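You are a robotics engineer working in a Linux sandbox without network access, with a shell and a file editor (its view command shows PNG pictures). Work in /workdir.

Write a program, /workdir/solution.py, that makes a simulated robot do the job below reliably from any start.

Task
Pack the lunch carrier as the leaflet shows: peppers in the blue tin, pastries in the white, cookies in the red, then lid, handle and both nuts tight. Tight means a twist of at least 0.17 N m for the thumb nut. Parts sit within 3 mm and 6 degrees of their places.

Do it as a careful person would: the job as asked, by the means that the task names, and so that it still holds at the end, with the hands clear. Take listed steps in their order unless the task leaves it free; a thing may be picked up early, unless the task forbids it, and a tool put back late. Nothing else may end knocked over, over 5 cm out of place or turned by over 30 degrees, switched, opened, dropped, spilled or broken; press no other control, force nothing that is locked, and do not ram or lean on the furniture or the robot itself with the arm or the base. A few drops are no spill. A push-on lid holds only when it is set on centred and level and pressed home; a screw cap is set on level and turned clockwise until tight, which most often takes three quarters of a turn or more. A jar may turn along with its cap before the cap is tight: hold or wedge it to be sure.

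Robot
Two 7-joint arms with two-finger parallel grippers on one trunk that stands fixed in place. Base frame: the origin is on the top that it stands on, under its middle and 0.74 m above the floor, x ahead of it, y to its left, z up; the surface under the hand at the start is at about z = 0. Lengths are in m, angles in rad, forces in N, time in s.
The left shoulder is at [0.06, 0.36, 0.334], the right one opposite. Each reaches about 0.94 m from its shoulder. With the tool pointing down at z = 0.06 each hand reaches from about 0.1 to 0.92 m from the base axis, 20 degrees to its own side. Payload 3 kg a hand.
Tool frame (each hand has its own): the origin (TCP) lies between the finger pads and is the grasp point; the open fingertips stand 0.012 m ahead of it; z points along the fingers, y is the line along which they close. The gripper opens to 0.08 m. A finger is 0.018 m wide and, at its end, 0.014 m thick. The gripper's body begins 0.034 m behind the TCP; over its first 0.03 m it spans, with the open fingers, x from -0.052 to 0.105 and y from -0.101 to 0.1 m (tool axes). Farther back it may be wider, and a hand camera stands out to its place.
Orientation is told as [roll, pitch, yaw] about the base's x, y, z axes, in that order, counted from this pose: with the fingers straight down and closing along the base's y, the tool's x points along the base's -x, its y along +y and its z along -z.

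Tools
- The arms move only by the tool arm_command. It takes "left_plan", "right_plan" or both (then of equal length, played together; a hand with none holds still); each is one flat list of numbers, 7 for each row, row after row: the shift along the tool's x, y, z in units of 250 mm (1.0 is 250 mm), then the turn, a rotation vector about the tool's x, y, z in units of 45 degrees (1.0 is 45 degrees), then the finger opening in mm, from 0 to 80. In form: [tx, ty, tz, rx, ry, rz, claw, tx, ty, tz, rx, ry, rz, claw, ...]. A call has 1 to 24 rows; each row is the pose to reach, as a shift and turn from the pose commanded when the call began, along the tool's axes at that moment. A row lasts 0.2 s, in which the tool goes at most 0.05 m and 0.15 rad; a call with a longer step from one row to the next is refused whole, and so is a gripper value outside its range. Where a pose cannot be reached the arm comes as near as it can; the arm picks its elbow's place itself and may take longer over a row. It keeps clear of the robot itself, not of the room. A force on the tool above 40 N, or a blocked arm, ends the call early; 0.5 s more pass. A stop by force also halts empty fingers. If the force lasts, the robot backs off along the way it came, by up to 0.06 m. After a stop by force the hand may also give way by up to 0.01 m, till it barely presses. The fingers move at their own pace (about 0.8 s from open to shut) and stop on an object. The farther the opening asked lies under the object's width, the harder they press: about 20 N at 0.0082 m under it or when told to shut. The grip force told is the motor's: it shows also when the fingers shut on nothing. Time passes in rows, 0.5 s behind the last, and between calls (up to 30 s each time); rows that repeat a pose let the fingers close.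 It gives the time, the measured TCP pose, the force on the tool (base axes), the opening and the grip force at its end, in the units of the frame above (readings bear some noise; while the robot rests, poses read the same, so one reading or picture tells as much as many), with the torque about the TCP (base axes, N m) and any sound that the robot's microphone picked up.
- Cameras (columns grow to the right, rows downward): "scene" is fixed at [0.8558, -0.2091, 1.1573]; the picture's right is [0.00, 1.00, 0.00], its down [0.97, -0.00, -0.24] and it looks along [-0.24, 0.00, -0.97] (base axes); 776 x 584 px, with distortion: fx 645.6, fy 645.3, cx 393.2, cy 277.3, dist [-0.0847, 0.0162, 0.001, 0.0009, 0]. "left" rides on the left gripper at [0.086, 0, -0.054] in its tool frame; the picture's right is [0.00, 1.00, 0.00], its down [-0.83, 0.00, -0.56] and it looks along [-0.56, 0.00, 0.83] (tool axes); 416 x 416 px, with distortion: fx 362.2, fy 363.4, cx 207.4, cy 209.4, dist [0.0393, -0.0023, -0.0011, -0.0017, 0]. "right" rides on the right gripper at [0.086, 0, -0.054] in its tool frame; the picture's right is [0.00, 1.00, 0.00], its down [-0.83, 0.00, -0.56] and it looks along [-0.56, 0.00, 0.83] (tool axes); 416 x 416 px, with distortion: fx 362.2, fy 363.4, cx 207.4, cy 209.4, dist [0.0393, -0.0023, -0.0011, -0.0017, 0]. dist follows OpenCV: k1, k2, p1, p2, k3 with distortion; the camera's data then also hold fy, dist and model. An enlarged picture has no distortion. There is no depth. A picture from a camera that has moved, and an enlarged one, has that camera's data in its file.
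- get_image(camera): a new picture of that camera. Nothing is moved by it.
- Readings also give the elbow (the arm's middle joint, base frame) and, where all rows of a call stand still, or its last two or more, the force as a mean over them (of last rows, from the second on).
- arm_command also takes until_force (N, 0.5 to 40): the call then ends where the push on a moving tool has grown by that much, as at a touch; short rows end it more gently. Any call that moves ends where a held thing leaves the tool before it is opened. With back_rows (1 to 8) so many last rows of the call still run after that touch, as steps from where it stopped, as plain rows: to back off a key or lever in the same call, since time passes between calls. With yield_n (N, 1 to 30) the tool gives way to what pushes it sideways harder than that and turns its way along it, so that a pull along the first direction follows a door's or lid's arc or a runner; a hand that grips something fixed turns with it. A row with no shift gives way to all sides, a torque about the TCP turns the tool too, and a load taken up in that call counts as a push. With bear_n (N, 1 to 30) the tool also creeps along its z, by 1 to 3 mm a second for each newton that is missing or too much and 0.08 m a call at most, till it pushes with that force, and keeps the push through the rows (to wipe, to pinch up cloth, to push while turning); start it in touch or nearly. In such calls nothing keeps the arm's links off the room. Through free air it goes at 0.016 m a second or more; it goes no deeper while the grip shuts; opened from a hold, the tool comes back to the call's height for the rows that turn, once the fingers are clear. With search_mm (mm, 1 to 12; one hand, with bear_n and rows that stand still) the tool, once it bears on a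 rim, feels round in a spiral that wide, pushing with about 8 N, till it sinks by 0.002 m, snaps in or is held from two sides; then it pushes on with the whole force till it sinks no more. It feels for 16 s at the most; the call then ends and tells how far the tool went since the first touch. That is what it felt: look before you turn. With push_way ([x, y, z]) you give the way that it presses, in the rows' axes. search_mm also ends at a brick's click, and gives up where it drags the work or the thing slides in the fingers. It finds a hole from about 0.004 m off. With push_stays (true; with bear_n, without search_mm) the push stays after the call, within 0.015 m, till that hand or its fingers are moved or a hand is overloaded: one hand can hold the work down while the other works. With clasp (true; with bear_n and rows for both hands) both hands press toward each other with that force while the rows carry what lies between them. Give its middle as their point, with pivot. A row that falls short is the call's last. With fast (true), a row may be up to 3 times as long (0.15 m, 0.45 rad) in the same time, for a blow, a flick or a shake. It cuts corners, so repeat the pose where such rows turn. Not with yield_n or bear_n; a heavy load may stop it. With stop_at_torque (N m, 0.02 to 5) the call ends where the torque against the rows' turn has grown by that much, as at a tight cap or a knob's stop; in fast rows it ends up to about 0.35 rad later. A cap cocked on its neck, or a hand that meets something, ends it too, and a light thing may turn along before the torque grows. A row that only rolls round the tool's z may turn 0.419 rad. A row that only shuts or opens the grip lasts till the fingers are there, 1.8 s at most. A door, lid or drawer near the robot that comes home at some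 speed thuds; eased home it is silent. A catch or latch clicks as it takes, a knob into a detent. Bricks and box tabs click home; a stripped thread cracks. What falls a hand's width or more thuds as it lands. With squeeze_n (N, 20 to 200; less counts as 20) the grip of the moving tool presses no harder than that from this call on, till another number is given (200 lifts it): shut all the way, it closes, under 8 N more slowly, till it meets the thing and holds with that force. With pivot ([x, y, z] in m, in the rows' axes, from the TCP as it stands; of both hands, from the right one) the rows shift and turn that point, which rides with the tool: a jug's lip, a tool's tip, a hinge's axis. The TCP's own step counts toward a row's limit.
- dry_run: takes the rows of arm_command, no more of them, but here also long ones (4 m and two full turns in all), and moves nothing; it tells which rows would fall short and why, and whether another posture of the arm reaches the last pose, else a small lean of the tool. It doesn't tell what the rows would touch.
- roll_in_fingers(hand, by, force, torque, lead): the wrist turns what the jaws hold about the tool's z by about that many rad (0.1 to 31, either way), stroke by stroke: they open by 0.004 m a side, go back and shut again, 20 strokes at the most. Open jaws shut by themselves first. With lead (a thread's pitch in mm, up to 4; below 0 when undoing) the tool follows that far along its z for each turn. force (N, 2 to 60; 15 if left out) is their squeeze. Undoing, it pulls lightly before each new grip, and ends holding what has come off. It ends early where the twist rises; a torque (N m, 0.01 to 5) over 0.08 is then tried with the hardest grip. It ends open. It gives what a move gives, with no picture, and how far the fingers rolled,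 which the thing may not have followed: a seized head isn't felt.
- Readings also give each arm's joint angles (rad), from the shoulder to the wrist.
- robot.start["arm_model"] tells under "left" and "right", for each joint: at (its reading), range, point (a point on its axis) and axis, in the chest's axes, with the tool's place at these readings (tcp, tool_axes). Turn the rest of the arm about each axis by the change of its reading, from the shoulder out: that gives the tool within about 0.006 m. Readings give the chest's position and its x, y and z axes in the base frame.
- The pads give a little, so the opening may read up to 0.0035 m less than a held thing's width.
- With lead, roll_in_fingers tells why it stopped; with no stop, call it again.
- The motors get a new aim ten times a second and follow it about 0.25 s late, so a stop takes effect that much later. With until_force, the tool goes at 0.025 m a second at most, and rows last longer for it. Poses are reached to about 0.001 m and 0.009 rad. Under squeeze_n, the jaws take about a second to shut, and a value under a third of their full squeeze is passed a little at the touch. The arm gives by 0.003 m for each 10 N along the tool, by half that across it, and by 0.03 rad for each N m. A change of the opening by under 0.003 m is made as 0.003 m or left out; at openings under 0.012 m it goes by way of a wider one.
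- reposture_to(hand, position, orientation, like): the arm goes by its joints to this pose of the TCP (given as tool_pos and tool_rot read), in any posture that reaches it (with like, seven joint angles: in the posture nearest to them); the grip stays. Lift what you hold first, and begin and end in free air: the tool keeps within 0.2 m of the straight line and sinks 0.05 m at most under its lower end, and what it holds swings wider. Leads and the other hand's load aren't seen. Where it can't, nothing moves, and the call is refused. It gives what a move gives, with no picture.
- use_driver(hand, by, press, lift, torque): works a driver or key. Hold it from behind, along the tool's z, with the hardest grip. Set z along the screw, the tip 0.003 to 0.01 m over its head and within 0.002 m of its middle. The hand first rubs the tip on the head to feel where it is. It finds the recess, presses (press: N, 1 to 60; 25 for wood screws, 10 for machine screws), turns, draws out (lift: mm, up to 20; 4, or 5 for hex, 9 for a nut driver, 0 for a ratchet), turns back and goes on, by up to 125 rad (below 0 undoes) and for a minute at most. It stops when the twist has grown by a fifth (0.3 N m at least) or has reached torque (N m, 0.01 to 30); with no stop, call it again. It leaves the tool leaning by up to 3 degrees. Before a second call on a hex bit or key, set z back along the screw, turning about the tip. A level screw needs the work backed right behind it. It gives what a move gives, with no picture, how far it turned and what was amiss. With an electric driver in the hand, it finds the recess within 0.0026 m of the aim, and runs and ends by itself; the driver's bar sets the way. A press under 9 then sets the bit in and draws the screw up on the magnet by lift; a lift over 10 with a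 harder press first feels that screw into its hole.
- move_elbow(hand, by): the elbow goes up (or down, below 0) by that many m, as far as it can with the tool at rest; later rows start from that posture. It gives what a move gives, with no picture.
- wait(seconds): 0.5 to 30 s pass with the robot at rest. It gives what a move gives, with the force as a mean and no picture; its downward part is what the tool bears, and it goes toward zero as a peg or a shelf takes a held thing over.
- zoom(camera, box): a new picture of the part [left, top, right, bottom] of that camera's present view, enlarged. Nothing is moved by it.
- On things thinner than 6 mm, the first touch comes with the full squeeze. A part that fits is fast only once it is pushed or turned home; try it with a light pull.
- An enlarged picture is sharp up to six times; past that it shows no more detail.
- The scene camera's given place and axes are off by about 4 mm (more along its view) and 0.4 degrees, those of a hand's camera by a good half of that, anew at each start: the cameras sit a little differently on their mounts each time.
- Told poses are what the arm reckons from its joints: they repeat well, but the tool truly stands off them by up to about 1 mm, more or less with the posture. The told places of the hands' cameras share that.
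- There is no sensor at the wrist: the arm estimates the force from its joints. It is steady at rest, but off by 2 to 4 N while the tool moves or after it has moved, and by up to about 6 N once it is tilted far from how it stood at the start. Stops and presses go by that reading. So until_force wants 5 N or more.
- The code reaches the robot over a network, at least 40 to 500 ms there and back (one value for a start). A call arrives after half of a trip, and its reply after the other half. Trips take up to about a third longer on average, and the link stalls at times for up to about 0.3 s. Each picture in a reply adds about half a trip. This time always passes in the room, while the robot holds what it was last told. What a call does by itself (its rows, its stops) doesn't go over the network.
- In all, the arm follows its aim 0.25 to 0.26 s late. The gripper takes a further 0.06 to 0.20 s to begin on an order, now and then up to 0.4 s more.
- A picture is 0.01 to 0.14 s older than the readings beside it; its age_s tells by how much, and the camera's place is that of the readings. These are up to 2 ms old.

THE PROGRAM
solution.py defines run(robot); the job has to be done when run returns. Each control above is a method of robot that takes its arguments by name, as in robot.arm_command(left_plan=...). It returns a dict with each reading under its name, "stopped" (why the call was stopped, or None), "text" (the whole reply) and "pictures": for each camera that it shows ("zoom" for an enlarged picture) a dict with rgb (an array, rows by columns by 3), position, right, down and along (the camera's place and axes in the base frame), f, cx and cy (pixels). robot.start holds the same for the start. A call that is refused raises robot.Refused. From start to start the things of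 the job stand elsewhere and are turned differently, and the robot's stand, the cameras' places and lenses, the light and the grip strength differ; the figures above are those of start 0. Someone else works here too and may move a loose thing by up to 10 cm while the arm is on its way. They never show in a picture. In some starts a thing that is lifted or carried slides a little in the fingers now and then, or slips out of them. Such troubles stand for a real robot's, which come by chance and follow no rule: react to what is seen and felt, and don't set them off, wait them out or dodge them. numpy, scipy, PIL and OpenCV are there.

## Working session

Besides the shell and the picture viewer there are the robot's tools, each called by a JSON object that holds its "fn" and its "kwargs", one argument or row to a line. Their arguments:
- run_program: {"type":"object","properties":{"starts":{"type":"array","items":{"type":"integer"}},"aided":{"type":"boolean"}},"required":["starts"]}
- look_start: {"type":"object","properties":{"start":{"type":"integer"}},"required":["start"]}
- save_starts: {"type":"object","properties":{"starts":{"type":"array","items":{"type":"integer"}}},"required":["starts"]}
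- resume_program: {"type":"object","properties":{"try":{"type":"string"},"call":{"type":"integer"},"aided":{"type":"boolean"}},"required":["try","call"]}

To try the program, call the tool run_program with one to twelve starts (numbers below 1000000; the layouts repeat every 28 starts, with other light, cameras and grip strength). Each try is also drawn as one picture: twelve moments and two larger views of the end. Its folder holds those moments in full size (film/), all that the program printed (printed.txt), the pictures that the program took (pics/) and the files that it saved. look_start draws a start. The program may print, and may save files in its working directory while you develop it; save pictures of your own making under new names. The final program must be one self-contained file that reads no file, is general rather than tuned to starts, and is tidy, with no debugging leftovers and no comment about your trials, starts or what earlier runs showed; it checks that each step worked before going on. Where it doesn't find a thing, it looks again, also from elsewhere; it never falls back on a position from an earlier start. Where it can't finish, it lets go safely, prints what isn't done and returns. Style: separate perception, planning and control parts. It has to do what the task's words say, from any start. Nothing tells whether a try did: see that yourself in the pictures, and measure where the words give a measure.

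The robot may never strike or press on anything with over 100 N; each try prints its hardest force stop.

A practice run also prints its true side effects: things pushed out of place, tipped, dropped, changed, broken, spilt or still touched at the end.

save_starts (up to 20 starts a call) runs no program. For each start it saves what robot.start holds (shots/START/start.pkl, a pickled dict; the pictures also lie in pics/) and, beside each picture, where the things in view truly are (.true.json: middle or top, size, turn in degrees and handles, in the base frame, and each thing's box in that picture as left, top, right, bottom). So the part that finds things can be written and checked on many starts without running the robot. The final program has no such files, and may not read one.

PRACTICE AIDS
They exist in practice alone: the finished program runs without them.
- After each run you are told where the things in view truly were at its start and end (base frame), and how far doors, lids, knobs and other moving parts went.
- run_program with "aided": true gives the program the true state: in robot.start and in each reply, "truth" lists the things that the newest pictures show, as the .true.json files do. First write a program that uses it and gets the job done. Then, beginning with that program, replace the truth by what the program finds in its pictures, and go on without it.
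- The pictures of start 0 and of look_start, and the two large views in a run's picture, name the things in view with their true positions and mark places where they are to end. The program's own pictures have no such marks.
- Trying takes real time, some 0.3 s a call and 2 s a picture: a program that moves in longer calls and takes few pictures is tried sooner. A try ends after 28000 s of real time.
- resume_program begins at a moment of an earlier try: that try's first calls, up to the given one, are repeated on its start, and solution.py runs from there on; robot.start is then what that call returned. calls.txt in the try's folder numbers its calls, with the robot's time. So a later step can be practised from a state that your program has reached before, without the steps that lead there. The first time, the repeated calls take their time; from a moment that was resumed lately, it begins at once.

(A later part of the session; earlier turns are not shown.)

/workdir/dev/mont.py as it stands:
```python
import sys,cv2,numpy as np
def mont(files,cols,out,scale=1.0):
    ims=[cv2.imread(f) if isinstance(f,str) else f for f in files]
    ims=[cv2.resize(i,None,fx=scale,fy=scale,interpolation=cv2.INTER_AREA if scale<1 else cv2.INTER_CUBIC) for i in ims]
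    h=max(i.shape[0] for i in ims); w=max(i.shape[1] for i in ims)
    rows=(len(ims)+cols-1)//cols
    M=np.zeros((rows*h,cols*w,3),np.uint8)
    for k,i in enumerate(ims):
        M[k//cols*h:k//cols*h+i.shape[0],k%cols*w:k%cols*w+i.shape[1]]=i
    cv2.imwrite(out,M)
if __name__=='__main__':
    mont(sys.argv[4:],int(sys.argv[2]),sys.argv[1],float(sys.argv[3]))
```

```bash
cd /workdir; cat dev/wrap.py; cat dev/lg.sh; cat dev/truth.py; ls runs/029_start46 | head -100 | tr '\n' ' '
```

```text
# ---------------------------------------------------------------- development wrapper
import base64, pickle, time, sys, traceback
np.set_printoptions(precision=2, suppress=True, linewidth=200)
CALLS, CLOCK, SHOT, LAST = [0], [0.0], [0], []
def fmt(b): return f"{b.kind} p={np.round(b.pose.p*1000,2)} yaw={b.pose.yaw/DEG:.1f} tilt={b.pose.tilt/DEG:.1f} q={b.quality:.2f}"
LOG, TRUTH, JOINTS = open('log.txt', 'w'), open('truth.txt', 'w'), open('joints.txt', 'w')
def log(*a): print(f'[{CALLS[0]:4d} {CLOCK[0]:6.1f}]', *a, file=LOG, flush=True)
def say(*a): log(*a); print(f'[{CALLS[0]} {CLOCK[0]:.0f}]', *a)
def draw(view, bodies, scenery=(), k=2):
    im = cv2.resize(np.ascontiguousarray(view.rgb[:, :, ::-1]), None, fx=k, fy=k, interpolation=cv2.INTER_CUBIC)
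    for b in bodies:
        P, N = contours(view, b, blinds_of([o for o in (*bodies, *scenery) if o is not b]))
        for u in (view.project(P) if len(P) else ()):
            cv2.circle(im, tuple(np.round(((u + 0.5) * k - 0.5) * 16).astype(int)), 14, (0, 255, 0), -1, cv2.LINE_AA, 4)
    return im
class Spy:
    def __init__(self, robot, start): self._r, self.start, self.Refused = robot, start, robot.Refused
    def __getattr__(self, name):
        def call(**kw):
            r = getattr(self._r, name)(**kw)
            CALLS[0] += 1; CLOCK[0] = r.get('time_s', CLOCK[0])
            if name in ('get_image', 'zoom') and r.get('truth'):
                print(CALLS[0], kw.get('camera'), repr([(t['name'], t.get('centre'), t.get('yaw'), t.get('tilt'), t.get('foot_top_z'), {k: v for k, v in t.items() if k not in ('name', 'centre', 'yaw', 'tilt', 'foot_top_z', 'size', 'box')}) for t in r['truth']]), file=TRUTH, flush=True)
            if 'left_joint angles' in r: print(CALLS[0], r['left_joint angles'], r['right_joint angles'], file=JOINTS, flush=True)
            if name == 'dry_run':
                if 'fall short' in r['text']: log('   dry', list(kw), r['text'][:160].replace('\n', ' '))
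            elif name == 'move_elbow': log('    elbow', kw['hand'], np.array(r[kw['hand'] + '_joint angles']), r['stopped'] or '', [l for l in r['text'].splitlines() if 'leant' in l] or '')
            elif name not in ('get_image', 'zoom'):
                sides = LAST[:] = [s for s in ('left', 'right') if f'{s}_plan' in kw or kw.get('hand') == s] or LAST
                extra = [l for l in r['text'].splitlines() if not l.startswith(('left_', 'right_', 'chest', 'time')) and 'joints allow' not in l]
                log('   ', name[:3], {k: len(v) // 7 if 'plan' in k else v for k, v in kw.items()},
                    *[f"{s[0]} {np.array(r[s + '_tool_pos']) * 1000} h{r[s + '_tool_rot'][2] / DEG:.1f} F{np.array(r[s + '_ft_force'])} Tz{r[s + '_ft_torque'][2]} w{r[s + '_gripper_width'] * 1000:.1f}/{r[s + '_gripper_force']}" for s in sides],
                    (r['stopped'] or '')[-110:], ' '.join(extra)[:200] if not r['stopped'] or len(extra) > 1 else '')
            return r
        return call
def plain(b): return (b.kind, b.pose.p.tolist(), b.pose.R.tolist())
def unplain(t): return Body(t[0], Pose(t[1], t[2]))
def plainview(v):
    return dict(png=cv2.imencode('.png', np.ascontiguousarray(v.rgb))[1], told=(v.told.p, v.told.R), mount=(v.mount.p, v.mount.R), focal=v.focal, middle=v.middle, lens=v.lens,
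                blinds=[((FINGER + HAND).index(s), p.p, p.R, m) for s, p, m in v.blinds])
def shown(caller, before, bodies, views, scenery, extra='', **dump):
    SHOT[0] += 1
    log(f' fit{SHOT[0]:03d}', caller, '|', ' | '.join(f'{fmt(b)} d={(b.centre - a.centre) / MM} r={turn_vector(b.pose.R @ a.pose.R.T) / DEG}' for a, b in zip(before, bodies)),
        'slips', [np.round(v.slip / MM, 1).tolist() for v in views], extra)
    cv2.imwrite(f'fit{SHOT[0]:03d}_{caller}.jpg', np.hstack([cv2.resize(draw(v, bodies, scenery), (832, 832)) for v in views]), [cv2.IMWRITE_JPEG_QUALITY, 88])
    pickle.dump(dict(dump, bodies=[plain(b) for b in before], after=[plain(b) for b in bodies], views=[plainview(v) for v in views], scenery=[plain(b) for b in scenery]), open(f'fit{SHOT[0]:03d}_{caller}.pkl', 'wb'))
_fit_well, _refit = fit_well, refit
def fit_well(bodies, views, beliefs, reach=4 * MM, scenery=(), calibrate=False):
    before, t = [b.at(b.pose) for b in bodies], time.process_time()
    _fit_well(bodies, views, beliefs, reach, scenery, calibrate)
    extra = f'paint {paint_match(bodies[0], views, scenery):.2f} cpu {time.process_time() - t:.1f}' + (f' mount {views[0].mount.p / MM} {turn_vector(views[0].mount.R) / DEG}' if calibrate else '')
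    shown(sys._getframe(1).f_code.co_name, before, bodies, views, scenery, extra, beliefs=beliefs, reach=reach)
def refit(body, views, mats, scenery=(), reach=6 * MM):
    out = _refit(body, views, mats, scenery, reach)
    if sys._getframe(1).f_code.co_name == 'pick': shown('pick', [body], [out], views, scenery, mats=mats and [plain(b) for b in mats])
    return out
def traced(cls, name, describe=lambda *a: ''):
    inner = getattr(cls, name)
    def outer(self, *a, **k):
        log(name, *[x.kind if hasattr(x, 'kind') else x.side if hasattr(x, 'side') else '' for x in a])
        t = time.process_time()
        try: out = inner(self, *a, **k)
        except Mishap as m:
            if not getattr(m, 'told', 0): log('MISHAP in', name, m); m.told = 1
            raise
        text = describe(self, out, *a)
        if text: log(name, '->', text, f'cpu {time.process_time() - t:.1f}')
        return out
    setattr(cls, name, outer)
def way_text(self, w, *a):
    if not w: return 'none'
    return f'{w.arm.side} pick {w.pick.p / MM} h{heading_of(w.pick) / DEG:.0f} lean {angle_between(w.pick.R[:, 2], -Z) / DEG:.0f} release {w.release.p / MM} h{heading_of(w.release) / DEG:.0f} lean {angle_between(w.release.R[:, 2], -Z) / DEG:.0f} gripcost {w.grip.cost}'
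traced(Crew, 'choose', way_text)
traced(Crew, 'survey', lambda self, out: '\n' + '\n'.join(fmt(b) for b in self.table.bodies()))
traced(Crew, 'inspect', lambda self, out, body: fmt(body))
traced(Crew, 'pick', lambda self, out, *a: str(out))
traced(Crew, 'set_down')
traced(Crew, 'gauge', lambda self, out, arm, *a: f'load in tool {arm.load.pose.p / MM} nominal {arm.transfer.grip.pose.inverse().p / MM} rot {turn_vector(arm.load.pose.R @ arm.transfer.grip.pose.R) / DEG}')
traced(Packer, 'confirm', lambda self, out, place, *a: f'rel {place.base(self.table).pose.inverse()(self.table.carrier[-1].pose.p) / MM} want {place.spot} error {place.error(self.table, self.table.carrier[-1])[0] / MM:.1f} mm {place.error(self.table, self.table.carrier[-1])[1] / DEG:.1f} deg')
for _n in ('fetch', 'rearrange', 'fill', 'stack', 'tighten', 'screw', 'take_stock', 'retire'):
    if hasattr(Packer, _n): traced(Packer, _n)
_play = play
def play(routes, **options):
    plans = {arm: arm.plan(route[:ROWS_PER_CALL]) for arm, route in routes.items()}
    ends = {arm: ([p for p in route[:ROWS_PER_CALL] if isinstance(p, Pose)] or [None])[-1] for arm, route in routes.items()}
    stopped = _play(routes, **options)
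    for arm, end in ends.items():
        if end and not stopped and not arm.is_at(end, 4 * MM, 2 * DEG):
            log('STALL', arm.side, 'want', end.p / MM, f'h{heading_of(end) / DEG:.0f}', 'gap', arm.tool.gap(end)[0] / MM, arm.tool.gap(end)[1] / DEG, arm.joints, arm.other.joints,
                arm.robot.dry_run(**{f'{arm.side}_plan': np.ravel(arm.plan(straight(arm.aim, end)[:24])).tolist()})['text'][:400])
    return stopped
traced(Arm, 'twist', lambda self, out, *a: f'{out:.2f}')
def checkpoint(self):
    st = self.left.robot.start
    state = dict(calls=CALLS[0], shot=SHOT[0], table={k: [plain(b) for b in getattr(self.table, k)] for k in ('fixtures', 'loose', 'carrier')},
                 arms={a.side: (a.mount.p.tolist(), a.mount.R.tolist(), float(a.claw)) for a in self.arms},
                 start={'chest position': list(st['chest position']), 'arm_model': st['arm_model'],
                        'lens': {s: {k: st['pictures'][s][k] for k in ('f', 'cx', 'cy')} for s in ('left', 'right')}})
    open(f'state{INDEX[0]:02d}.txt', 'w').write(repr(dict(state, index=INDEX[0])))
_persist, _steps, INDEX = Packer.persist, Packer.steps, [0]
def persist(self, name, step):
    if not self.table.carrier:
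        try: self.take_stock()
        except Mishap as m: log('first survey failed', m)
    INDEX[0] += 1
    if self.table.carrier and not any(a.load for a in self.arms): checkpoint(self)
    log('=====', INDEX[0], name)
    if INDEX[0] >= STOP_AT: raise SystemExit
    done = _persist(self, name, step)
    log('done' if done else 'FAILED', name)
    return done
Packer.persist = persist
_run = run
def run(robot):
    start = dict(robot.start)
    if STATE:
        if 'left_joint angles' not in start: start = dict(robot.wait(seconds=0.5)); STATE['calls'] += 1
        CALLS[0], SHOT[0] = STATE['calls'], STATE['shot']
        start.update({k: v for k, v in STATE['start'].items() if k != 'lens'})
        start['pictures'] = {s: dict(v, rgb=np.zeros((416, 416, 3))) for s, v in STATE['start']['lens'].items()}
        def steps(self):
            for k, v in STATE['table'].items(): setattr(self.table, k, [unplain(t) for t in v])
            for a in self.arms:
                p, R, a.claw = STATE['arms'][a.side]; a.mount = Pose(p, R)
            INDEX[0] = STATE.get('index', len(self.table.carrier)) - 1
            return _steps(self)[INDEX[0]:]
        Packer.steps = steps
    try: _run(Spy(robot, start))
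    except SystemExit: say('stopped as asked')
    except Exception: log(traceback.format_exc()); print(traceback.format_exc()[-300:])
    say('end')
#!/bin/bash
# lg.sh run first last [width]
awk -v a=$2 -v b=$3 '{ if (match($0,/^\[ *[0-9]+/)) { n=substr($0,2,RLENGTH-1)+0; if (n>=a && n<=b) print } }' /workdir/runs/$1/log.txt | grep -vE "\] (choose [a-z]|fetch|stack [a-z]|fill [a-z]|pick [a-z]|gauge (left|right)|confirm [a-z])" | sed "s/left_plan/L/; s/right_plan/R/; s/stop_at_torque/T/; s/until_force/U/; s/squeeze_n/sq/; s/'//g; s/  */ /g; s/the commanded pose.*//" | cut -c1-${4:-200}
import sys, re
d, pat = sys.argv[1], sys.argv[2]
lo, hi = (int(a) for a in (sys.argv[3:] + ['0', '99999'][len(sys.argv) - 3:]))
last = {}
for l in open(d + '/truth.txt'):
    n, cam, rest = l.split(' ', 2)
    if not lo <= int(n) <= hi: continue
    for t in eval(rest):
        if re.search(pat, t[0]):
            key = repr(t)
            if key not in last: print(n, cam, *t[:5], t[5] or ''); last[key] = 1
calls.txt film film.png fit001_calibrate.jpg fit001_calibrate.pkl fit002_calibrate.jpg fit002_calibrate.pkl fit003_pick.jpg fit003_pick.pkl fit004_holds.jpg fit004_holds.pkl fit005_gauge.jpg fit005_gauge.pkl fit006_holds.jpg fit006_holds.pkl fit007_check.jpg fit007_check.pkl fit008_pick.jpg fit008_pick.pkl fit009_holds.jpg fit009_holds.pkl fit010_gauge.jpg fit010_gauge.pkl fit011_check.jpg fit011_check.pkl fit012_pick.jpg fit012_pick.pkl fit013_holds.jpg fit013_holds.pkl fit014_gauge.jpg fit014_gauge.pkl fit015_check.jpg fit015_check.pkl fit016_pick.jpg fit016_pick.pkl fit017_holds.jpg fit017_holds.pkl fit018_gauge.jpg fit018_gauge.pkl fit019_check.jpg fit019_check.pkl fit020_pick.jpg fit020_pick.pkl fit021_holds.jpg fit021_holds.pkl fit022_pick.jpg fit022_pick.pkl fit023_holds.jpg fit023_holds.pkl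 fit024_holds.jpg fit024_holds.pkl fit025_pick.jpg fit025_pick.pkl fit026_holds.jpg fit026_holds.pkl fit027_gauge.jpg fit027_gauge.pkl fit028_check.jpg fit028_check.pkl fit029_pick.jpg fit029_pick.pkl fit030_holds.jpg fit030_holds.pkl fit031_gauge.jpg fit031_gauge.pkl fit032_holds.jpg fit032_holds.pkl fit033_check.jpg fit033_check.pkl fit034_pick.jpg fit034_pick.pkl fit035_holds.jpg fit035_holds.pkl fit036_gauge.jpg fit036_gauge.pkl fit037_check.jpg fit037_check.pkl fit038_pick.jpg fit038_pick.pkl fit039_holds.jpg fit039_holds.pkl fit040_gauge.jpg fit040_gauge.pkl fit041_check.jpg fit041_check.pkl fit042_pick.jpg fit042_pick.pkl fit043_holds.jpg fit043_holds.pkl fit044_gauge.jpg fit044_gauge.pkl fit045_gauge.jpg fit045_gauge.pkl fit046_gauge.jpg fit046_gauge.pkl fit047_gauge.jpg fit047_gauge.pkl fit048_gauge.jpg fit048_gauge.pkl fit049_holds.jpg 
```

```bash
cd /workdir; cat src/b_fit.py
```

```text
# ======================================================================================================
# Perception: pictures, and the fitting of known shapes to their edges
# ======================================================================================================

class View:
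    """One picture with its camera. `blinds` are placed solids that may hide what is looked for."""

    def __init__(self, picture, mount=None, blinds=()):
        self.rgb = np.asarray(picture['rgb'])
        axes = np.c_[picture['right'], picture['down'], picture['along']]
        self.told = Pose(picture['position'], Rotation.from_matrix(axes).as_matrix())
        self.mount = mount or Pose()
        self.focal = np.array([picture['f'], picture.get('fy', picture['f'])], float)
        self.middle = np.array([picture['cx'], picture['cy']], float)
        self.lens = np.array(picture.get('dist', np.zeros(5)), float)
        self.size = np.array(self.rgb.shape[1::-1])
        self.blinds = list(blinds)
        self.slip = np.zeros(3)
        red, green, blue = cv2.split(cv2.GaussianBlur(self.rgb.astype(np.float32), (0, 0), 0.8))
        self.tones = cv2.merge([(red + green + blue) / 3, 1.6 * (red - green), 1.6 * ((red + green) / 2 - blue)])

    @property
    def camera(self):
        return (self.told @ self.mount).shifted(self.slip)

    def project(self, points):
        local = self.camera.inverse()(np.atleast_2d(points))
        x, y = np.clip(local[:, :2] / np.maximum(local[:, 2:], 1e-3), -2, 2).T
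        k1, k2, p1, p2, _ = self.lens
        r2 = x * x + y * y
        grow = 1 + k1 * r2 + k2 * r2 * r2
        bent = np.c_[x * grow + 2 * p1 * x * y + p2 * (r2 + 2 * x * x),
                     y * grow + p1 * (r2 + 2 * y * y) + 2 * p2 * x * y]
        return bent * self.focal + self.middle

    def rays(self, pixels):
        matrix = np.array([[self.focal[0], 0, self.middle[0]], [0, self.focal[1], self.middle[1]], [0, 0, 1]])
        flat = cv2.undistortPoints(np.array(pixels, float).reshape(-1, 1, 2), matrix, self.lens)[:, 0]
        return unit(np.c_[flat, np.ones(len(flat))] @ self.camera.R.T)

    def on_plane(self, pixels, z):
        rays, eye = self.rays(pixels), self.camera.p
        return eye + rays * (z - eye[2]) / np.minimum(rays[:, 2:], -1e-3)

    def scale(self, point):
        """Pixels per metre at a point."""
        return self.focal[0] / max((point - self.camera.p) @ self.camera.R[:, 2], 0.02)

    @cached_property
    def free_area(self):
        """A mask of the picture without its border and its blinds."""
        mask = np.pad(np.ones(self.size[::-1] - 6, np.uint8), 3)
        for solid, pose, _ in self.blinds:
            if self.camera.inverse()(pose(solid.points))[:, 2].min() > 0.01:
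                hull = cv2.convexHull(self.project(pose(solid.points)).astype(np.int32))
                cv2.fillConvexPoly(mask, hull, 0)
        return cv2.erode(mask, np.ones((9, 9)))

    def inside(self, pixels, border=3):
        return ((pixels > border) & (pixels < self.size - 1 - border)).all(1)

    def sees(self, points, blinds=()):
        """Which points lie in the picture and are not hidden."""
        points = np.atleast_2d(points)
        seen, eye = self.inside(self.project(points)), self.camera.p
        for solid, pose, margin in itertools.chain(self.blinds, blinds):
            back = pose.inverse()
            seen &= ~solid.hides(back(points), back(eye), margin)
        return seen


def sample(image, pixels):
    pixels = np.asarray(pixels, np.float32)
    return cv2.remap(image, pixels[..., 0], pixels[..., 1], cv2.INTER_LINEAR, borderMode=cv2.BORDER_REPLICATE)


def blinds_of(bodies, margin=0.7 * MM):
    return [(solid, body.pose, margin) for body in bodies for solid in body.shape.solids]


def outline(view, points):
    """Evenly spaced points on the outline of a convex piece, with the outline's direction."""
    pixels = view.project(points)
    order = cv2.convexHull(pixels.astype(np.float32), returnPoints=False)[:, 0]
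    order = np.append(order, order[0])
    run = np.r_[0, np.cumsum(np.linalg.norm(np.diff(pixels[order], axis=0), axis=1))]
    count = int(np.clip(run[-1] / 4, 12, 110))
    stations = (np.arange(count) + 0.5) * run[-1] / count
    leg = np.clip(np.searchsorted(run, stations) - 1, 0, len(order) - 2)
    share = ((stations - run[leg]) / np.maximum(run[leg + 1] - run[leg], 1e-9))[:, None]
    start, end = points[order[leg]], points[order[leg + 1]]
    return start + share * (end - start), unit(end - start)


def contours(view, body, blinds=()):
    """The visible contour points of a body and their normals in the picture."""
    solids = body.shape.solids
    curves = [outline(view, body.pose(solid.points)) for solid in solids if solid.drawn]
    curves += [(body.pose(points), tangents @ body.pose.R.T) for points, tangents in body.shape.edges]
    points, tangents = (np.vstack(part) for part in zip(*curves))
    lifted = points + unit(view.camera.p - points) * 2.5 * MM
    seen = view.sees(lifted, [(solid, body.pose, -0.35 * MM) for solid in solids] + list(blinds))
    points, tangents = points[seen], tangents[seen]
    run = unit(view.project(points + tangents * 1e-4) - view.project(points))
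    return points, np.c_[run[:, 1], -run[:, 0]]


def edge_peaks(view, pixels, normals, reach):
    """Along each normal, the offsets and strengths (0 to 1) of the clearest edges within reach."""
    step = max(1.0, reach / 16)
    offsets = np.arange(-reach - 2 * step, reach + 2.01 * step, step)
    along = np.c_[-normals[:, 1], normals[:, 0]][:, None]
    spots = pixels[:, None] + offsets[None, :, None] * normals[:, None]
    profile = sum(sample(view.tones, spots + side * 1.5 * along) for side in (-1, 0, 1)) / 3
    slope = np.linalg.norm(profile[:, 2:] - profile[:, :-2], axis=2) / (profile[:, 1:-1, 0] + 50)
    before, here, after = slope[:, :-2], slope[:, 1:-1], slope[:, 2:]
    strength = np.where((here >= before) & (here > after), here ** 2 / (here ** 2 + 0.11 ** 2), 0)
    fine = 0.5 * (before - after) / np.minimum(before - 2 * here + after, -1e-9)
    best = np.argsort(-strength * np.exp(-0.5 * (offsets[2:-2] / reach) ** 2), axis=1)[:, :4]
    rows = np.arange(len(pixels))[:, None]
    return offsets[2:-2][best] + step * np.clip(fine[rows, best], -1, 1), strength[rows, best]


def belief(shifts, turns, axes=np.eye(3)):
    """How firmly a pose is known, from its spreads in millimetres and degrees along and about some axes."""
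    spreads = np.broadcast_to(shifts, 3) * MM, np.broadcast_to(turns, 3) * DEG
    return block_diag(*(axes @ np.diag(spread ** -2.0) @ axes.T for spread in spreads))


LOOSE = belief(5, 10)
RESTING = belief((20, 20, 0.02), (0.01, 0.01, 20))  # flat on its support, anywhere
STANDING = belief((2.5, 2.5, 0.02), (0.01, 0.01, 1.5))  # flat on its support, about where it was last seen
MOUNTED, FIXED = belief(2, 0.3), belief(1e-4, 1e-5)
PRESENT, CERTAIN = 0.38, 0.5  # the least quality of a fit that counts: for an expected pose, and for any pose
EDGE_NOISE = 2.0  # pixels; neighbouring samples share their errors, so this is set high


def fit(bodies, views, beliefs, reach=4 * MM, scenery=(), calibrate=False, nudge=()):
    """Move the bodies until their contours lie on the pictures' edges. Returns the merit of the outcome.

    `beliefs` tells for each body how firmly its present pose is known. Each view may slip off its told place a little;
    with `calibrate`, the mount of the camera that took them is fitted too. `nudge` offsets the start of the search.
    Each body's quality is set to the share of its contour that found an edge.
    """
    starts = [Pose(body.centre, body.pose.R) for body in bodies]
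    first_view, first_mount = 6 * len(bodies), 6 * len(bodies) + 3 * len(views)
    slip = (0.4 if calibrate else 1.2) * MM
    prior = block_diag(*beliefs, np.eye(3 * len(views)) / slip ** 2, MOUNTED if calibrate else FIXED)

    def offsets():
        moves = [np.r_[body.centre - start.p, turn_vector(body.pose.R @ start.R.T)] for body, start in zip(bodies, starts)]
        mount = np.r_[views[0].mount.p, turn_vector(views[0].mount.R)] * calibrate
        return np.concatenate(moves + [view.slip for view in views] + [mount])

    def move(change):
        for b, body in enumerate(bodies):
            rotation = turn(change[6 * b + 3:6 * b + 6]) @ body.pose.R
            body.pose = Pose(body.centre + change[6 * b:6 * b + 3] - rotation @ body.shape.centre, rotation)
        for v, view in enumerate(views):
            view.slip = view.slip + change[first_view + 3 * v:first_view + 3 * v + 3]
            if calibrate:
                view.mount = view.mount @ Pose(change[first_mount:first_mount + 3], turn(change[first_mount + 3:]))

    move(np.r_[nudge, np.zeros(len(prior) - len(nudge))] - offsets() * (np.arange(len(prior)) >= first_view))
    for narrowing in (1.0, 0.5, 0.25, 0.1):
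        marks = []
        for (b, body), (v, view) in itertools.product(enumerate(bodies), enumerate(views)):
            others = blinds_of([other for other in (*bodies, *scenery) if other is not body])
            points, normals = contours(view, body, others)
            if len(points) > 5:
                span = max(3.0, reach * narrowing * view.scale(body.centre))
                pixels = view.project(points)
                peaks, strengths = edge_peaks(view, pixels, normals, span)
                targets = (pixels * normals).sum(1)[:, None] + peaks
                marks.append((b, v, body.pose.inverse()(points), normals, targets, strengths, span))
        for tightening in (0.6, 0.45, 0.33):
            normal_matrix, pull, support = prior.copy(), -prior @ offsets(), np.zeros((len(bodies), 2))
            for b, v, local, normals, targets, strengths, span in marks:
                body, view = bodies[b], views[v]
                points, camera = body.pose(local), view.camera
                misses = targets - (view.project(points) * normals).sum(1)[:, None]
                likely = strengths * np.exp(-0.5 * (misses / (span * tightening)) ** 2)
                miss = (likely * misses).sum(1) / (likely.sum(1) + 1e-9)
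                weight = likely.sum(1) / (likely.sum(1) + 0.25) / max(EDGE_NOISE, span * tightening) ** 2
                seen = camera.inverse()(points)
                slope = np.c_[normals, -(normals * seen[:, :2]).sum(1) / seen[:, 2]] * view.focal[0] / seen[:, 2:]
                world = slope @ camera.R.T
                jacobian = np.c_[world, np.cross(points - body.centre, world), -world, -slope, -np.cross(seen, slope)]
                if body.shape.round:
                    jacobian[:, 3:6] -= np.outer(jacobian[:, 3:6] @ body.pose.R[:, 2], body.pose.R[:, 2])
                slots = np.r_[6 * b + np.arange(6), first_view + 3 * v + np.arange(3), first_mount + np.arange(6)]
                normal_matrix[np.ix_(slots, slots)] += jacobian.T @ (jacobian * weight[:, None])
                pull[slots] += jacobian.T @ (weight * miss)
                tolerance = max(1.2, 0.4 * MM * view.scale(body.centre))
                support[b] += (strengths * np.exp(-0.5 * (misses / tolerance) ** 2)).max(1).sum(), len(points)
            move(np.linalg.solve(normal_matrix, pull))
    for body, (found, sought) in zip(bodies, support):
        body.quality = found / max(sought, 25)
    return sum(body.quality for body in bodies) - 0.003 * offsets() @ prior @ offsets()


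def fit_well(bodies, views, beliefs, reach=4 * MM, scenery=(), calibrate=False):
    """Fit from several starts and keep the best outcome, since a contour may lock on to a neighbouring edge."""
    poses, nudges = [body.pose for body in bodies], [()]
    for b, (body, firmness) in enumerate(zip(bodies, beliefs)):
        for block, step in ((np.s_[:3], 4 * MM), (np.s_[3:], 5 * DEG))[:1 if body.shape.round else 2]:
            values, axes = np.linalg.eigh(firmness[block, block])
            nudges += [np.r_[np.zeros(6 * b + (block.start or 0)), side * step * axis]
                       for value, axis in zip(values, axes.T) if value ** -0.5 > 0.39 * step for side in SIDES]

    def merit(nudge):
        for body, pose in zip(bodies, poses):
            body.pose = pose
        return fit(bodies, views, beliefs, reach, scenery, calibrate, nudge)

    merit(max(nudges, key=merit))
```

```bash
cd /workdir; bash dev/lg.sh 029_start46 214 262 330
```

```text
[ 214 405.8] fit040 gauge | pastry p=[ 406.64 -179.07 176.74] yaw=-3.6 tilt=2.4 q=0.62 d=[ 0.92 -0.06 -1.94] r=[-0.15 -2.31 -0.01] | white tin p=[ 433.07 -180.9 54.2 ] yaw=-3.7 tilt=0.0 q=0.70 d=[-0.2 0.11 0. ] r=[ 0. -0. -0.17] slips [[0.4, 0.2, -0.4], [-0.5, -0.3, 0.0]] paint 1.00 cpu 1.2
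[ 214 405.8] gauge -> load in tool [-0.46 0.07 25.52] nominal [ 4.77 0. 21.62] rot [-0.62 -5.68 -0.19] cpu 1.3
[ 215 412.5] arm {L: 7, U: 6.0} l [ 411.4 -179.5 88.4] h-3.9 F[ 0.6 -0.1 1.8] Tz-0.03 w46.0/1.7 
[ 216 413.4] arm {L: 1} l [ 411.4 -179.5 88.3] h-3.9 F[ 0.6 -0.1 2.1] Tz-0.03 w53.0/0.1 
[ 217 414.6] arm {L: 3} l [ 411.6 -179.1 218.2] h-3.8 F[-2.1 -0.6 -2.5] Tz-0.12 w53.0/0.1 
[ 219 417.3] arm {L: 10} l [ 402.4 -164.1 208. ] h-79.2 F[0.2 0.7 2.7] Tz-0.01 w53.0/0.1 
[ 220 417.3] fit041 check | pastry p=[ 405.36 -178.91 58.84] yaw=-3.7 tilt=3.2 q=0.77 d=[-0.66 0.2 -1.37] r=[-0.12 -3.24 -0. ] | white tin p=[ 432.78 -180.93 54.2 ] yaw=-3.5 tilt=0.0 q=0.77 d=[-0.29 -0.03 0. ] r=[0. 0. 0.27] slips [[-0.0, 0.3, -0.9], [0.1, -0.3, -0.9]] paint 1.00 cpu 1.5
[ 220 417.3] confirm -> rel [-27.48 0.35 6. ] want (-27.7, 0, 6.0) error 0.4 mm 0.0 deg cpu 1.6
[ 220 417.3] done packing a pastry
[ 220 417.3] ===== 9 packing a red tin
[ 221 421.6] arm {L: 7} l [386.9 77.7 364.3] h-79.8 F[-1.7 1.5 -2.4] Tz0.04 w53.0/0.0 
[ 223 421.6] choose -> right pick [ 483.76 -376.17 40. ] h94 lean 16 release [ 436.15 -125.24 124.2 ] h177 lean 16 gripcost 5.333333333333333 cpu 0.6
[ 224 423.9] arm {R: 8} r [ 483.5 -376.3 109.4] h94.1 F[-1.2 0. 1.6] Tz0.08 w20.8/0.0 
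[ 225 423.9] fit042 pick | red tin p=[ 428.94 -380.64 8. ] yaw=92.3 tilt=0.0 q=0.80 d=[ 0.85 -0.7 0.01] r=[ 0. -0. -1.54] slips [[-0.0, -0.0, -1.8]] 
[ 226 427.6] arm {R: 4, U: 6.0} r [ 484.9 -378.3 39.9] h92.4 F[-1.6 -0.3 -1.3] Tz0.11 w20.8/0.0 
[ 227 428.7] arm {R: 1, sq: 200} r [ 484.8 -378.2 40. ] h92.2 F[-1.7 0.4 -0.4] Tz0.02 w4.0/42.5 
[ 228 429.7] arm {R: 2} r [ 484.9 -378.4 65.3] h92.4 F[-1.9 0.7 -2.6] Tz0.03 w4.0/42.0 
[ 229 429.7] fit043 holds | red tin p=[ 429.3 -380.01 35.65] yaw=92.5 tilt=0.6 q=0.86 d=[-0.08 1.12 2.67] r=[-0.44 -0.09 0.01] slips [[0.1, -0.3, -0.6]] paint 1.00 cpu 0.5
[ 229 429.7] pick -> True cpu 0.9
[ 230 433.5] arm {R: 12} r [ 436.5 -124.9 208.4] h176.5 F[-0.2 -1.2 -2.6] Tz0.18 w4.0/41.8 
[ 232 436.1] arm {L: 9} l [634.4 -12.8 362.9] h-140.0 F[-2.7 -1. -2.5] Tz0.02 w53.0/0.0 
[ 233 436.1] fit044 gauge | red tin p=[ 431.84 -181.34 174.71] yaw=177.7 tilt=0.6 q=0.76 d=[-0.75 0.28 -4.07] r=[-0.21 0.73 1.18] | frame p=[ 432.77 -181.52 -0. ] yaw=-3.6 tilt=0.0 q=0.66 d=[-0.01 -0.59 -0. ] r=[-0. -0. -0.11] slips [[0.4, -0.8, 0.8], [-0.3, -0.1, 0.7]] paint 1.00 cpu 2.3
[ 233 436.1] gauge -> load in tool [ 7.52 55.61 32.7 ] nominal [ 8.82 55.8 30.76] rot [-0.43 -0.4 -1.22] cpu 2.4
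[ 234 441.0] arm {R: 3, U: 6.0} r [ 439.5 -126.7 175.6] h175.4 F[ 0.1 -0.8 -0.3] Tz0.25 w4.0/42.3 l changed by as much as was asked; 
[ 235 441.8] arm {R: 1} r [ 438.9 -126.3 206.4] h174.9 F[-1.1 0.3 -1.3] Tz-0.01 w4.0/41.9 
[ 236 442.6] arm {R: 1} r [ 439.2 -126.4 212.9] h175.0 F[-1.3 0.5 -1.7] Tz0.12 w4.0/42.4 
[ 238 445.1] arm {L: 9} l [386.8 77. 362.9] h-79.9 F[-1.2 -0.6 -0.4] Tz-0.02 w53.0/0.0 
[ 239 445.1] fit045 gauge | red tin p=[ 433.38 -181.39 179.12] yaw=176.7 tilt=0.1 q=0.75 d=[ 0.5 0.05 -0.11] r=[-0.17 0.18 0.46] | frame p=[ 432.8 -181.52 -0. ] yaw=-3.5 tilt=0.0 q=0.67 d=[ 0.03 -0. -0. ] r=[-0. -0. 0.09] slips [[-0.1, -0.2, 0.3], [-0.0, -0.2, -0.0]] paint 1.00 cpu 2.1
[ 239 445.1] gauge -> load in tool [ 7.95 55.6 32.69] nominal [ 8.82 55.8 30.76] rot [-0.73 -0.56 -1.61] cpu 2.2
[ 240 449.8] arm {R: 3, U: 6.0} r [ 438.9 -126.5 176.7] h174.7 F[-1.1 -0.5 -0.2] Tz0.06 w4.0/42.1 l changed by as much as was asked; 
[ 241 450.6] arm {R: 1} r [ 438.5 -126.4 207.4] h174.6 F[-1.5 -0.7 -1.1] Tz0.08 w4.0/41.8 
[ 242 451.4] arm {R: 1} r [ 438.9 -126.5 213. ] h175.1 F[-1.7 -1.5 -2.5] Tz0.07 w4.0/42.0 
[ 244 454.0] arm {L: 9} l [633.8 -12.9 363.1] h-139.9 F[-0.2 -1.5 -0.2] Tz-0.22 w53.0/0.1 
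[ 245 454.0] fit046 gauge | red tin p=[ 432.65 -181.58 178.91] yaw=176.8 tilt=0.3 q=0.74 d=[-0.24 0.14 0.11] r=[-0.12 0.27 0.04] | frame p=[ 432.54 -181.26 -0. ] yaw=-3.6 tilt=0.0 q=0.68 d=[-0.26 0.26 -0. ] r=[-0. 0. -0.08] slips [[0.3, -0.4, 0.2], [-0.2, -0.1, -0.0]] paint 1.00 cpu 2.3
[ 245 454.0] gauge -> load in tool [ 7.56 55.54 32.68] nominal [ 8.82 55.8 30.76] rot [-0.87 -0.83 -1.61] cpu 2.4
[ 246 459.0] arm {R: 3, U: 6.0} r [ 438.7 -125.9 175.8] h175.1 F[-0.9 0.4 0.4] Tz0.22 w4.0/42.0 l changed by as much as was asked; 
[ 247 459.7] arm {R: 1} r [ 438.5 -126.4 206.6] h175.0 F[-1.2 -0.2 -1.3] Tz0.09 w4.0/41.7 
[ 248 460.5] arm {R: 1} r [ 438.7 -126.6 212.8] h174.5 F[-0.6 -0.8 -1.5] Tz0.15 w4.0/41.9 
[ 250 463.1] arm {L: 9} l [386.1 77.6 364.2] h-79.9 F[-0.9 -0.3 -1.9] Tz0.02 w53.0/0.0 
[ 251 463.1] fit047 gauge | red tin p=[ 432.08 -181.03 178.93] yaw=176.4 tilt=1.2 q=0.74 d=[0.28 0.06 0.31] r=[0.29 1. 0.17] | frame p=[ 432.56 -181.36 -0. ] yaw=-3.6 tilt=0.0 q=0.66 d=[ 0.02 -0.1 -0. ] r=[-0. 0. -0.] slips [[-0.5, 0.1, 0.2], [0.4, -0.4, 0.6]] paint 1.00 cpu 2.0
[ 251 463.1] gauge -> load in tool [ 7.3 55.36 32.42] nominal [ 8.82 55.8 30.76] rot [-0.72 -1.84 -1.82] cpu 2.1
[ 252 467.7] arm {R: 3, U: 6.0} r [ 439.4 -125.9 175.8] h174.5 F[0.8 0.9 0.8] Tz0.12 w4.0/41.8 l changed by as much as was asked; 
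[ 253 468.4] arm {R: 1} r [ 438.6 -126.6 207. ] h174.5 F[-0.1 -0.8 -1.2] Tz0.15 w4.0/41.5 
[ 254 469.2] arm {R: 1} r [ 438.8 -126.7 212.7] h174.5 F[-0.5 -0.2 -2.5] Tz0.15 w4.0/42.2 
[ 256 471.8] arm {L: 9} l [633.2 -14. 363.5] h-140.3 F[-1.7 0.4 -1.5] Tz-0.15 w53.0/0.0 
[ 257 471.8] fit048 gauge | red tin p=[ 432.74 -181.69 178.65] yaw=176.3 tilt=0.4 q=0.72 d=[ 0.14 0.08 -0.51] r=[-0.12 0.3 -0.08] | frame p=[ 432.8 -181.43 -0. ] yaw=-3.6 tilt=0.0 q=0.66 d=[ 0.24 -0.07 -0. ] r=[-0. -0. -0.01] slips [[0.5, -0.5, 0.3], [-0.7, 0.1, 0.3]] paint 1.00 cpu 2.0
[ 257 471.8] gauge -> load in tool [ 7.42 55.34 32.91] nominal [ 8.82 55.8 30.76] rot [-0.84 -2.13 -1.71] cpu 2.1
[ 258 476.4] arm {R: 3, U: 6.0} r [ 438.4 -126.7 176.7] h174.6 F[-1.3 0.7 0.4] Tz0.14 w4.0/41.6 l changed by as much as was asked; 
[ 259 477.2] arm {R: 1} r [ 438.5 -127.2 207.7] h174.5 F[-1.3 -0.9 -0.1] Tz0.19 w4.0/42.2 
[ 259 477.2] MISHAP in stack the red tin does not go on
[ 259 477.2] take_stock
[ 260 477.2] fit049 holds | red tin p=[ 432.71 -181.74 176.24] yaw=175.9 tilt=1.5 q=0.80 d=[-0.42 -0.01 2.65] r=[ 0.6 -1.08 -0.41] slips [[0.1, 0.1, -0.6]] paint 1.00 cpu 0.3
[ 260 477.2] set_down right 
[ 261 481.4] arm {R: 12} r [ 483.5 -380.9 63.2] h90.5 F[-1.8 -0.1 -1. ] Tz0.05 w3.7/42.2 
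[ 262 483.3] arm {R: 2, U: 6.0} r [ 483.3 -380.3 41. ] h90.6 F[-2.2 -0.9 -1. ] Tz0.23 w4.0/41.6 l changed by as much as was asked; 
```

```bash
cd /workdir; python3 dev/truth.py runs/029_start46 'red|frame|white' 214 300 | cut -c1-220 | head -40
```

```text
214 left carrier frame [0.433, -0.183, 0.082] 176.0 0 [0.0, 0.165] 
214 left white food tin [0.433, -0.182, 0.076] -4.0 0 [0.054, 0.098] 
214 left red food tin [0.429, -0.383, 0.026] 94.0 0 [0.008, 0.044] 
229 right red food tin [0.43, -0.379, 0.051] 91.0 1 [0.032, 0.07] 
231 left red food tin [0.431, -0.18, 0.194] 175.0 1 [0.174, 0.214] 
233 left red food tin [0.432, -0.18, 0.194] 175.0 1 [0.175, 0.213] 
237 left red food tin [0.433, -0.181, 0.199] 173.0 1 [0.18, 0.218] 
239 left red food tin [0.433, -0.181, 0.199] 173.0 1 [0.179, 0.218] 
243 left red food tin [0.432, -0.181, 0.199] 173.0 1 [0.179, 0.218] 
245 left red food tin [0.432, -0.181, 0.198] 173.0 1 [0.178, 0.218] 
249 left red food tin [0.432, -0.181, 0.199] 173.0 2 [0.178, 0.22] 
251 left red food tin [0.432, -0.18, 0.198] 173.0 2 [0.177, 0.219] 
260 right red food tin [0.432, -0.181, 0.193] 173.0 1 [0.173, 0.213] 
267 left red food tin [0.428, -0.379, 0.026] 89.0 0 [0.008, 0.044] 
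283 right red food tin [0.429, -0.377, 0.051] 87.0 1 [0.032, 0.069] 
285 left red food tin [0.433, -0.178, 0.198] 174.0 1 [0.179, 0.218] 
288 left red food tin [0.433, -0.179, 0.198] 174.0 1 [0.178, 0.218] 
292 left red food tin [0.432, -0.183, 0.198] 174.0 1 [0.179, 0.217] 
294 left red food tin [0.432, -0.182, 0.199] 174.0 1 [0.18, 0.217] 
298 left red food tin [0.432, -0.182, 0.199] 174.0 1 [0.179, 0.218] 
300 left red food tin [0.432, -0.182, 0.198] 173.0 1 [0.179, 0.218] 
```

View /workdir/runs/029_start46/fit045_gauge.jpg

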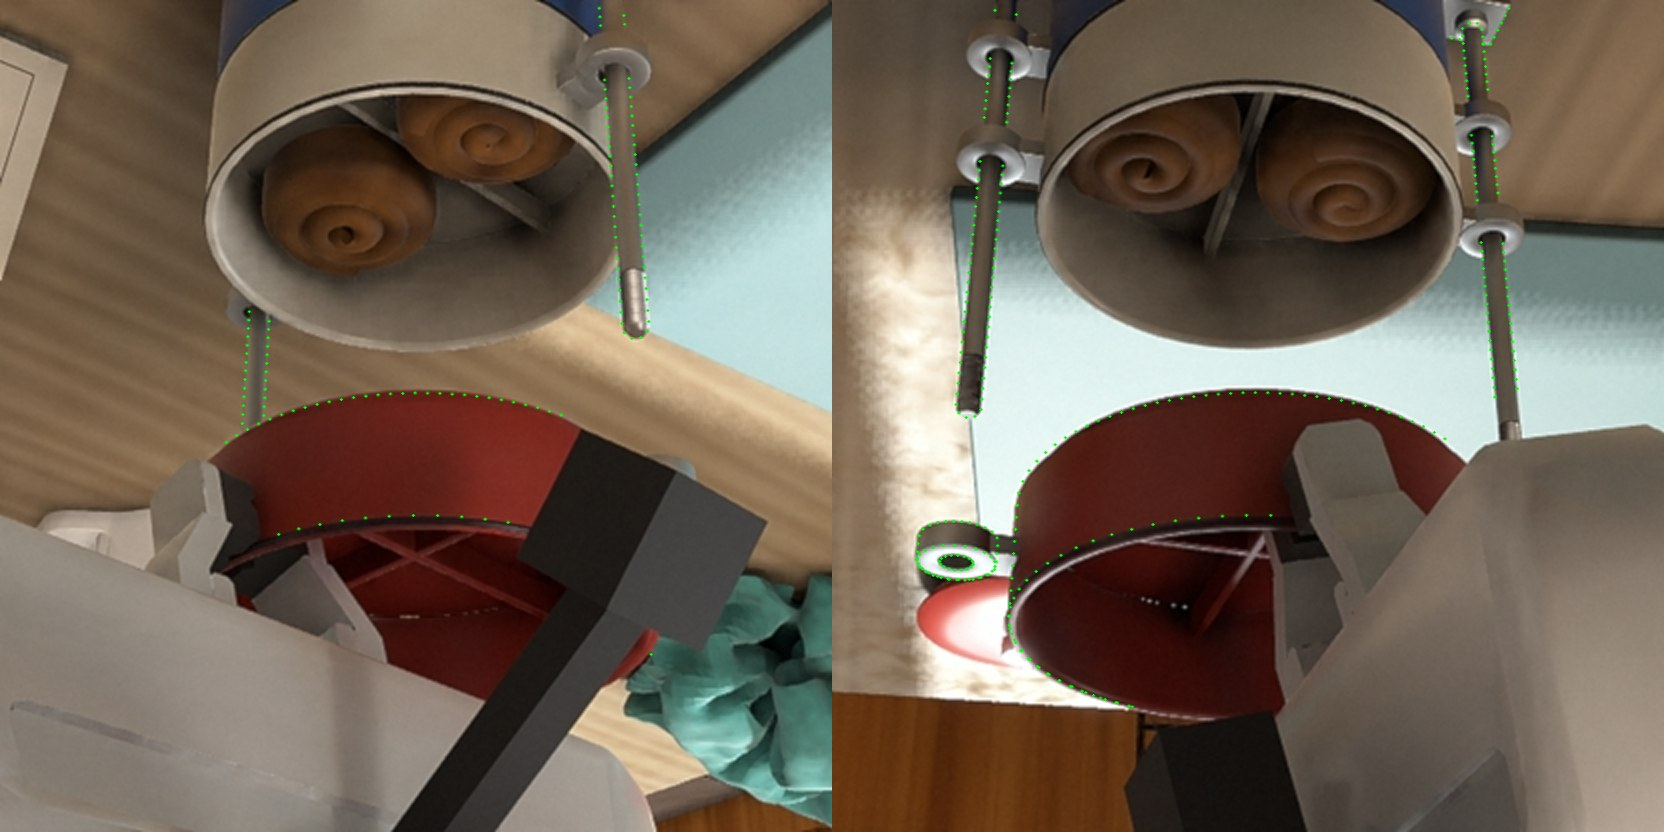

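```bash
cd /workdir; python3 dev/mont.py /tmp/m1.jpg 2 0.9 runs/029_start46/fit042_pick.jpg runs/029_start46/fit049_holds.jpg; bash dev/lg.sh 029_start46 262 360 260 | grep -E "fit0|choose|MISH|leant|elbow|rep" | cut -c1-260; cat dev/lib.py
```

```text
[ 273 497.4] elbow left [ 0.67 0.55 -0.28 1.23 0.39 1.94 0.43] 
[ 277 497.4] choose -> right pick [ 482.72 -377.66 40. ] h-91 lean 16 release [ 436.22 -124.21 124.2 ] h-4 lean 16 gripcost 5.333333333333333 cpu 0.5
[ 279 520.9] fit050 pick | red tin p=[ 428.48 -378.56 8. ] yaw=89.2 tilt=0.0 q=0.66 d=[ 1.55 -2.03 0. ] r=[ 0. -0. 0.41] slips [[-0.0, 0.0, 0.3]] 
[ 283 526.7] fit051 holds | red tin p=[ 428.46 -377.67 33.06] yaw=89.3 tilt=1.0 q=0.76 d=[0.09 1.22 0.32] r=[ 0.86 -0.24 0.01] slips [[-0.3, -0.3, -0.1]] paint 1.00 cpu 0.3
[ 287 534.5] elbow left [ 0.73 0.35 -0.35 1.55 0.55 1.44 -2.01] 
[ 288 534.5] fit052 gauge | red tin p=[ 433.38 -179.99 178.84] yaw=176.9 tilt=0.8 q=0.60 d=[ 0.24 0.62 -0.98] r=[-0.54 -0.77 0.94] | frame p=[ 432.49 -182.78 -0. ] yaw=-3.5 tilt=0.0 q=0.68 d=[-0.02 -2.9 -0. ] r=[-0. 0. 0.35] slips [[0.2, -0.8, 0.5], [-0.4, -1.
[ 294 543.8] fit053 gauge | red tin p=[ 432.32 -182.76 179.27] yaw=176.7 tilt=0.1 q=0.63 d=[-0.16 0.31 0.09] r=[0.2 0.01 0.26] | frame p=[ 432.36 -182.13 -0. ] yaw=-3.5 tilt=0.0 q=0.66 d=[-0.13 0.65 -0. ] r=[-0. 0. -0.05] slips [[-0.5, -0.5, 0.6], [0.5, -0.8, 
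[ 300 553.0] fit054 gauge | red tin p=[ 432.38 -182.17 179.5 ] yaw=176.9 tilt=0.3 q=0.62 d=[0.21 0.3 0.54] r=[-0.04 0.34 0.66] | frame p=[ 432.51 -182.13 -0. ] yaw=-3.5 tilt=0.0 q=0.67 d=[ 0.15 -0. -0. ] r=[-0. 0. 0.01] slips [[0.2, -0.8, 0.3], [-0.4, -0.5, 0.
[ 306 562.1] fit055 gauge | red tin p=[ 432.31 -181.48 179.09] yaw=176.0 tilt=0.2 q=0.62 d=[ 0.31 0.21 -0.01] r=[ 0.07 -0.04 -0.28] | frame p=[ 432.67 -181.99 -0. ] yaw=-3.5 tilt=0.0 q=0.67 d=[ 0.16 0.14 -0. ] r=[-0. 0. -0.02] slips [[-0.4, -0.4, 0.4], [0.2, -
[ 312 571.2] fit056 gauge | red tin p=[ 432.26 -181.85 179.22] yaw=176.3 tilt=0.1 q=0.62 d=[-0.26 0.22 -0.32] r=[ 0. 0.09 -0.06] | frame p=[ 432.8 -181.96 -0. ] yaw=-3.5 tilt=0.0 q=0.67 d=[ 0.13 0.03 -0. ] r=[-0. -0. 0.04] slips [[0.4, -0.6, 0.4], [-0.4, -0.2,
[ 314 577.1] MISHAP in stack the red tin does not go on
[ 315 577.1] fit057 holds | red tin p=[ 432.76 -181.04 174.07] yaw=176.9 tilt=1.0 q=0.86 d=[ 0.11 -0.01 0.89] r=[0.71 0.6 0.16] slips [[-0.0, 0.0, -0.2]] paint 1.00 cpu 0.3
[ 331 594.9] choose -> right pick [ 480.96 -380.54 40. ] h85 lean 16 release [ 428.78 -235.48 124.19] h-4 lean 16 gripcost 5.333333333333333 cpu 0.6
[ 333 615.1] fit058 pick | red tin p=[ 426.51 -377.45 8. ] yaw=84.8 tilt=0.0 q=0.73 d=[ 1.15 -1.69 0.01] r=[ 0. -0. -0.25] slips [[0.0, 0.0, -1.5]] 
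[ 337 620.8] fit059 holds | red tin p=[ 426.05 -377.58 33.6 ] yaw=84.7 tilt=0.5 q=0.88 d=[0.1 0.56 0.55] r=[ 0.4 -0.25 -0.16] slips [[-0.2, -0.1, -0.1]] paint 1.00 cpu 0.3
[ 340 627.3] arm {L: 9} l [602.5 22.3 362.1] h-129.8 F[-2.7 0.2 -2. ] Tz0.0 w53.0/0.1 the left upper arm leant on something, up to 11 N
[ 341 632.0] arm {L: 20} l [477.8 499.4 358. ] h0.2 F[ 0. -0.2 -1.6] Tz-0.06 w53.0/0.1 the left upper arm leant on something, up to 9 N
[ 342 637.3] rep {hand: left, position: [0.48, 0.5, 0.36], orientation: [0, 0, 0], like: [-0.3217505543966422, -0.3381483645335903, 0.0, 2.3582473589031365, 2.4110575616267898e-17, 1.121493659220247, -0.32175055439664213]} l [479.8 499.6 360.3] h0.2 F[ 0. -0.4
[ 344 642.0] fit060 gauge | red tin p=[ 430.48 -179.18 178.87] yaw=-1.7 tilt=0.8 q=0.68 d=[-1.61 0.23 0.35] r=[-0.32 0.52 1.81] | frame p=[ 432.76 -181.73 -0. ] yaw=-3.5 tilt=0.0 q=0.69 d=[ 0.2 -1.93 -0. ] r=[-0. 0. 0.43] slips [[0.6, 0.1, 0.4], [-0.3, -0.2, 0
[ 346 646.8] fit061 holds | red tin p=[ 432.71 -181.64 135.59] yaw=-3.4 tilt=0.5 q=0.74 d=[0.48 0. 0.61] r=[-0.17 0.51 0.23] slips [[-0.1, -0.2, -0.1]] paint 1.00 cpu 0.3
[ 353 655.5] fit062 check | red tin p=[ 432.35 -182.07 92.62] yaw=-4.0 tilt=0.6 q=0.75 d=[-0.37 -0.6 0.42] r=[ 0.58 0.07 -0.52] | frame p=[ 432.66 -181.54 -0. ] yaw=-3.4 tilt=0.0 q=0.56 d=[-0.1 0.19 -0. ] r=[-0. 0. 0.08] slips [[-0.5, -0.1, 0.9], [0.5, 0.1, 1.
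[ 356 662.6] choose -> left pick [475.07 -23.74 24.5 ] h-120 lean 6 release [ 452.16 -164.21 114.7 ] h-138 lean 6 gripcost 0 cpu 1.2
[ 358 665.0] fit063 pick | cookie p=[477.54 -19.1 8. ] yaw=-120.0 tilt=0.0 q=0.86 d=[-0.53 -0.56 -0. ] r=[-0. 0. 0.] slips [[0.0, 0.0, 0.5]] 
import glob, json, sys, time, pickle, os
sys.path.insert(0,'/workdir/dev')
from mont import mont
for _f in sorted(glob.glob('/workdir/src/[a-z]_*.py')):
    exec(compile(open(_f).read(), _f, 'exec'))
np.set_printoptions(precision=4, suppress=True, linewidth=170)
def loadpic(f):
    d = json.load(open(f[:-4] + '.json')); d['rgb'] = cv2.imread(f)[:, :, ::-1].copy(); return d
def tool_of(view): return view.told @ CAMERA.inverse()
def loadview(f, mount=None, opening=0.08):
    v = View(loadpic(f), mount)
    if opening is not None: v.blinds = [(s, p, 1.5*MM) for s, p in hand_pieces(tool_of(v), opening)[:4]]
    return v
def draw(view, bodies, k=2, scenery=(), col=(0,255,0)):
    im = cv2.resize(np.ascontiguousarray(view.rgb[:, :, ::-1]), None, fx=k, fy=k, interpolation=cv2.INTER_CUBIC)
    for b in bodies:
        P, N = contours(view, b, blinds_of([o for o in (*bodies, *scenery) if o is not b]))
        if len(P):
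            for u in view.project(P):
                cv2.circle(im, tuple(np.round(((u + 0.5) * k - 0.5) * 16).astype(int)), 16, col, -1, cv2.LINE_AA, 4)
    return im
def fmt(b): return f"{b.kind} p={np.round(b.pose.p*1000,2)} yaw={b.pose.yaw/DEG:.2f} tilt={b.pose.tilt/DEG:.1f} q={b.quality:.2f}"
def survey_views(d):
    fs = [f for f in sorted(glob.glob(d + '/pics/*.png')) if '000_' not in f][:6]
    return [loadview(f) for f in fs]
def survey_truth(d):
    T = {}
    for l in json.load(open(d + '/truth.json')):
        for t in l: T[(t['name'], round(t['centre'][0], 2), round(t['centre'][1], 2))] = t
    return list(T.values())
def unplain(t): return Body(t[0], Pose(t[1], t[2]))
def loadfit(f):
    d = pickle.load(open(f, 'rb')); V = []
    for v in d['views']:
        R = v['told'][1]
        V.append(View(dict(rgb=cv2.imdecode(v['png'], 1), position=v['told'][0], right=R[:, 0], down=R[:, 1], along=R[:, 2], f=v['focal'][0], fy=v['focal'][1], cx=v['middle'][0], cy=v['middle'][1], dist=v['lens']),
                      Pose(*v['mount']), [((FINGER + HAND)[i], Pose(p, R), m) for i, p, R, m in v['blinds']]))
    d['views'] = V
    for k in ('bodies', 'after', 'scenery', 'mats'):
        if d.get(k): d[k] = [unplain(t) for t in d[k]]
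    return d
```

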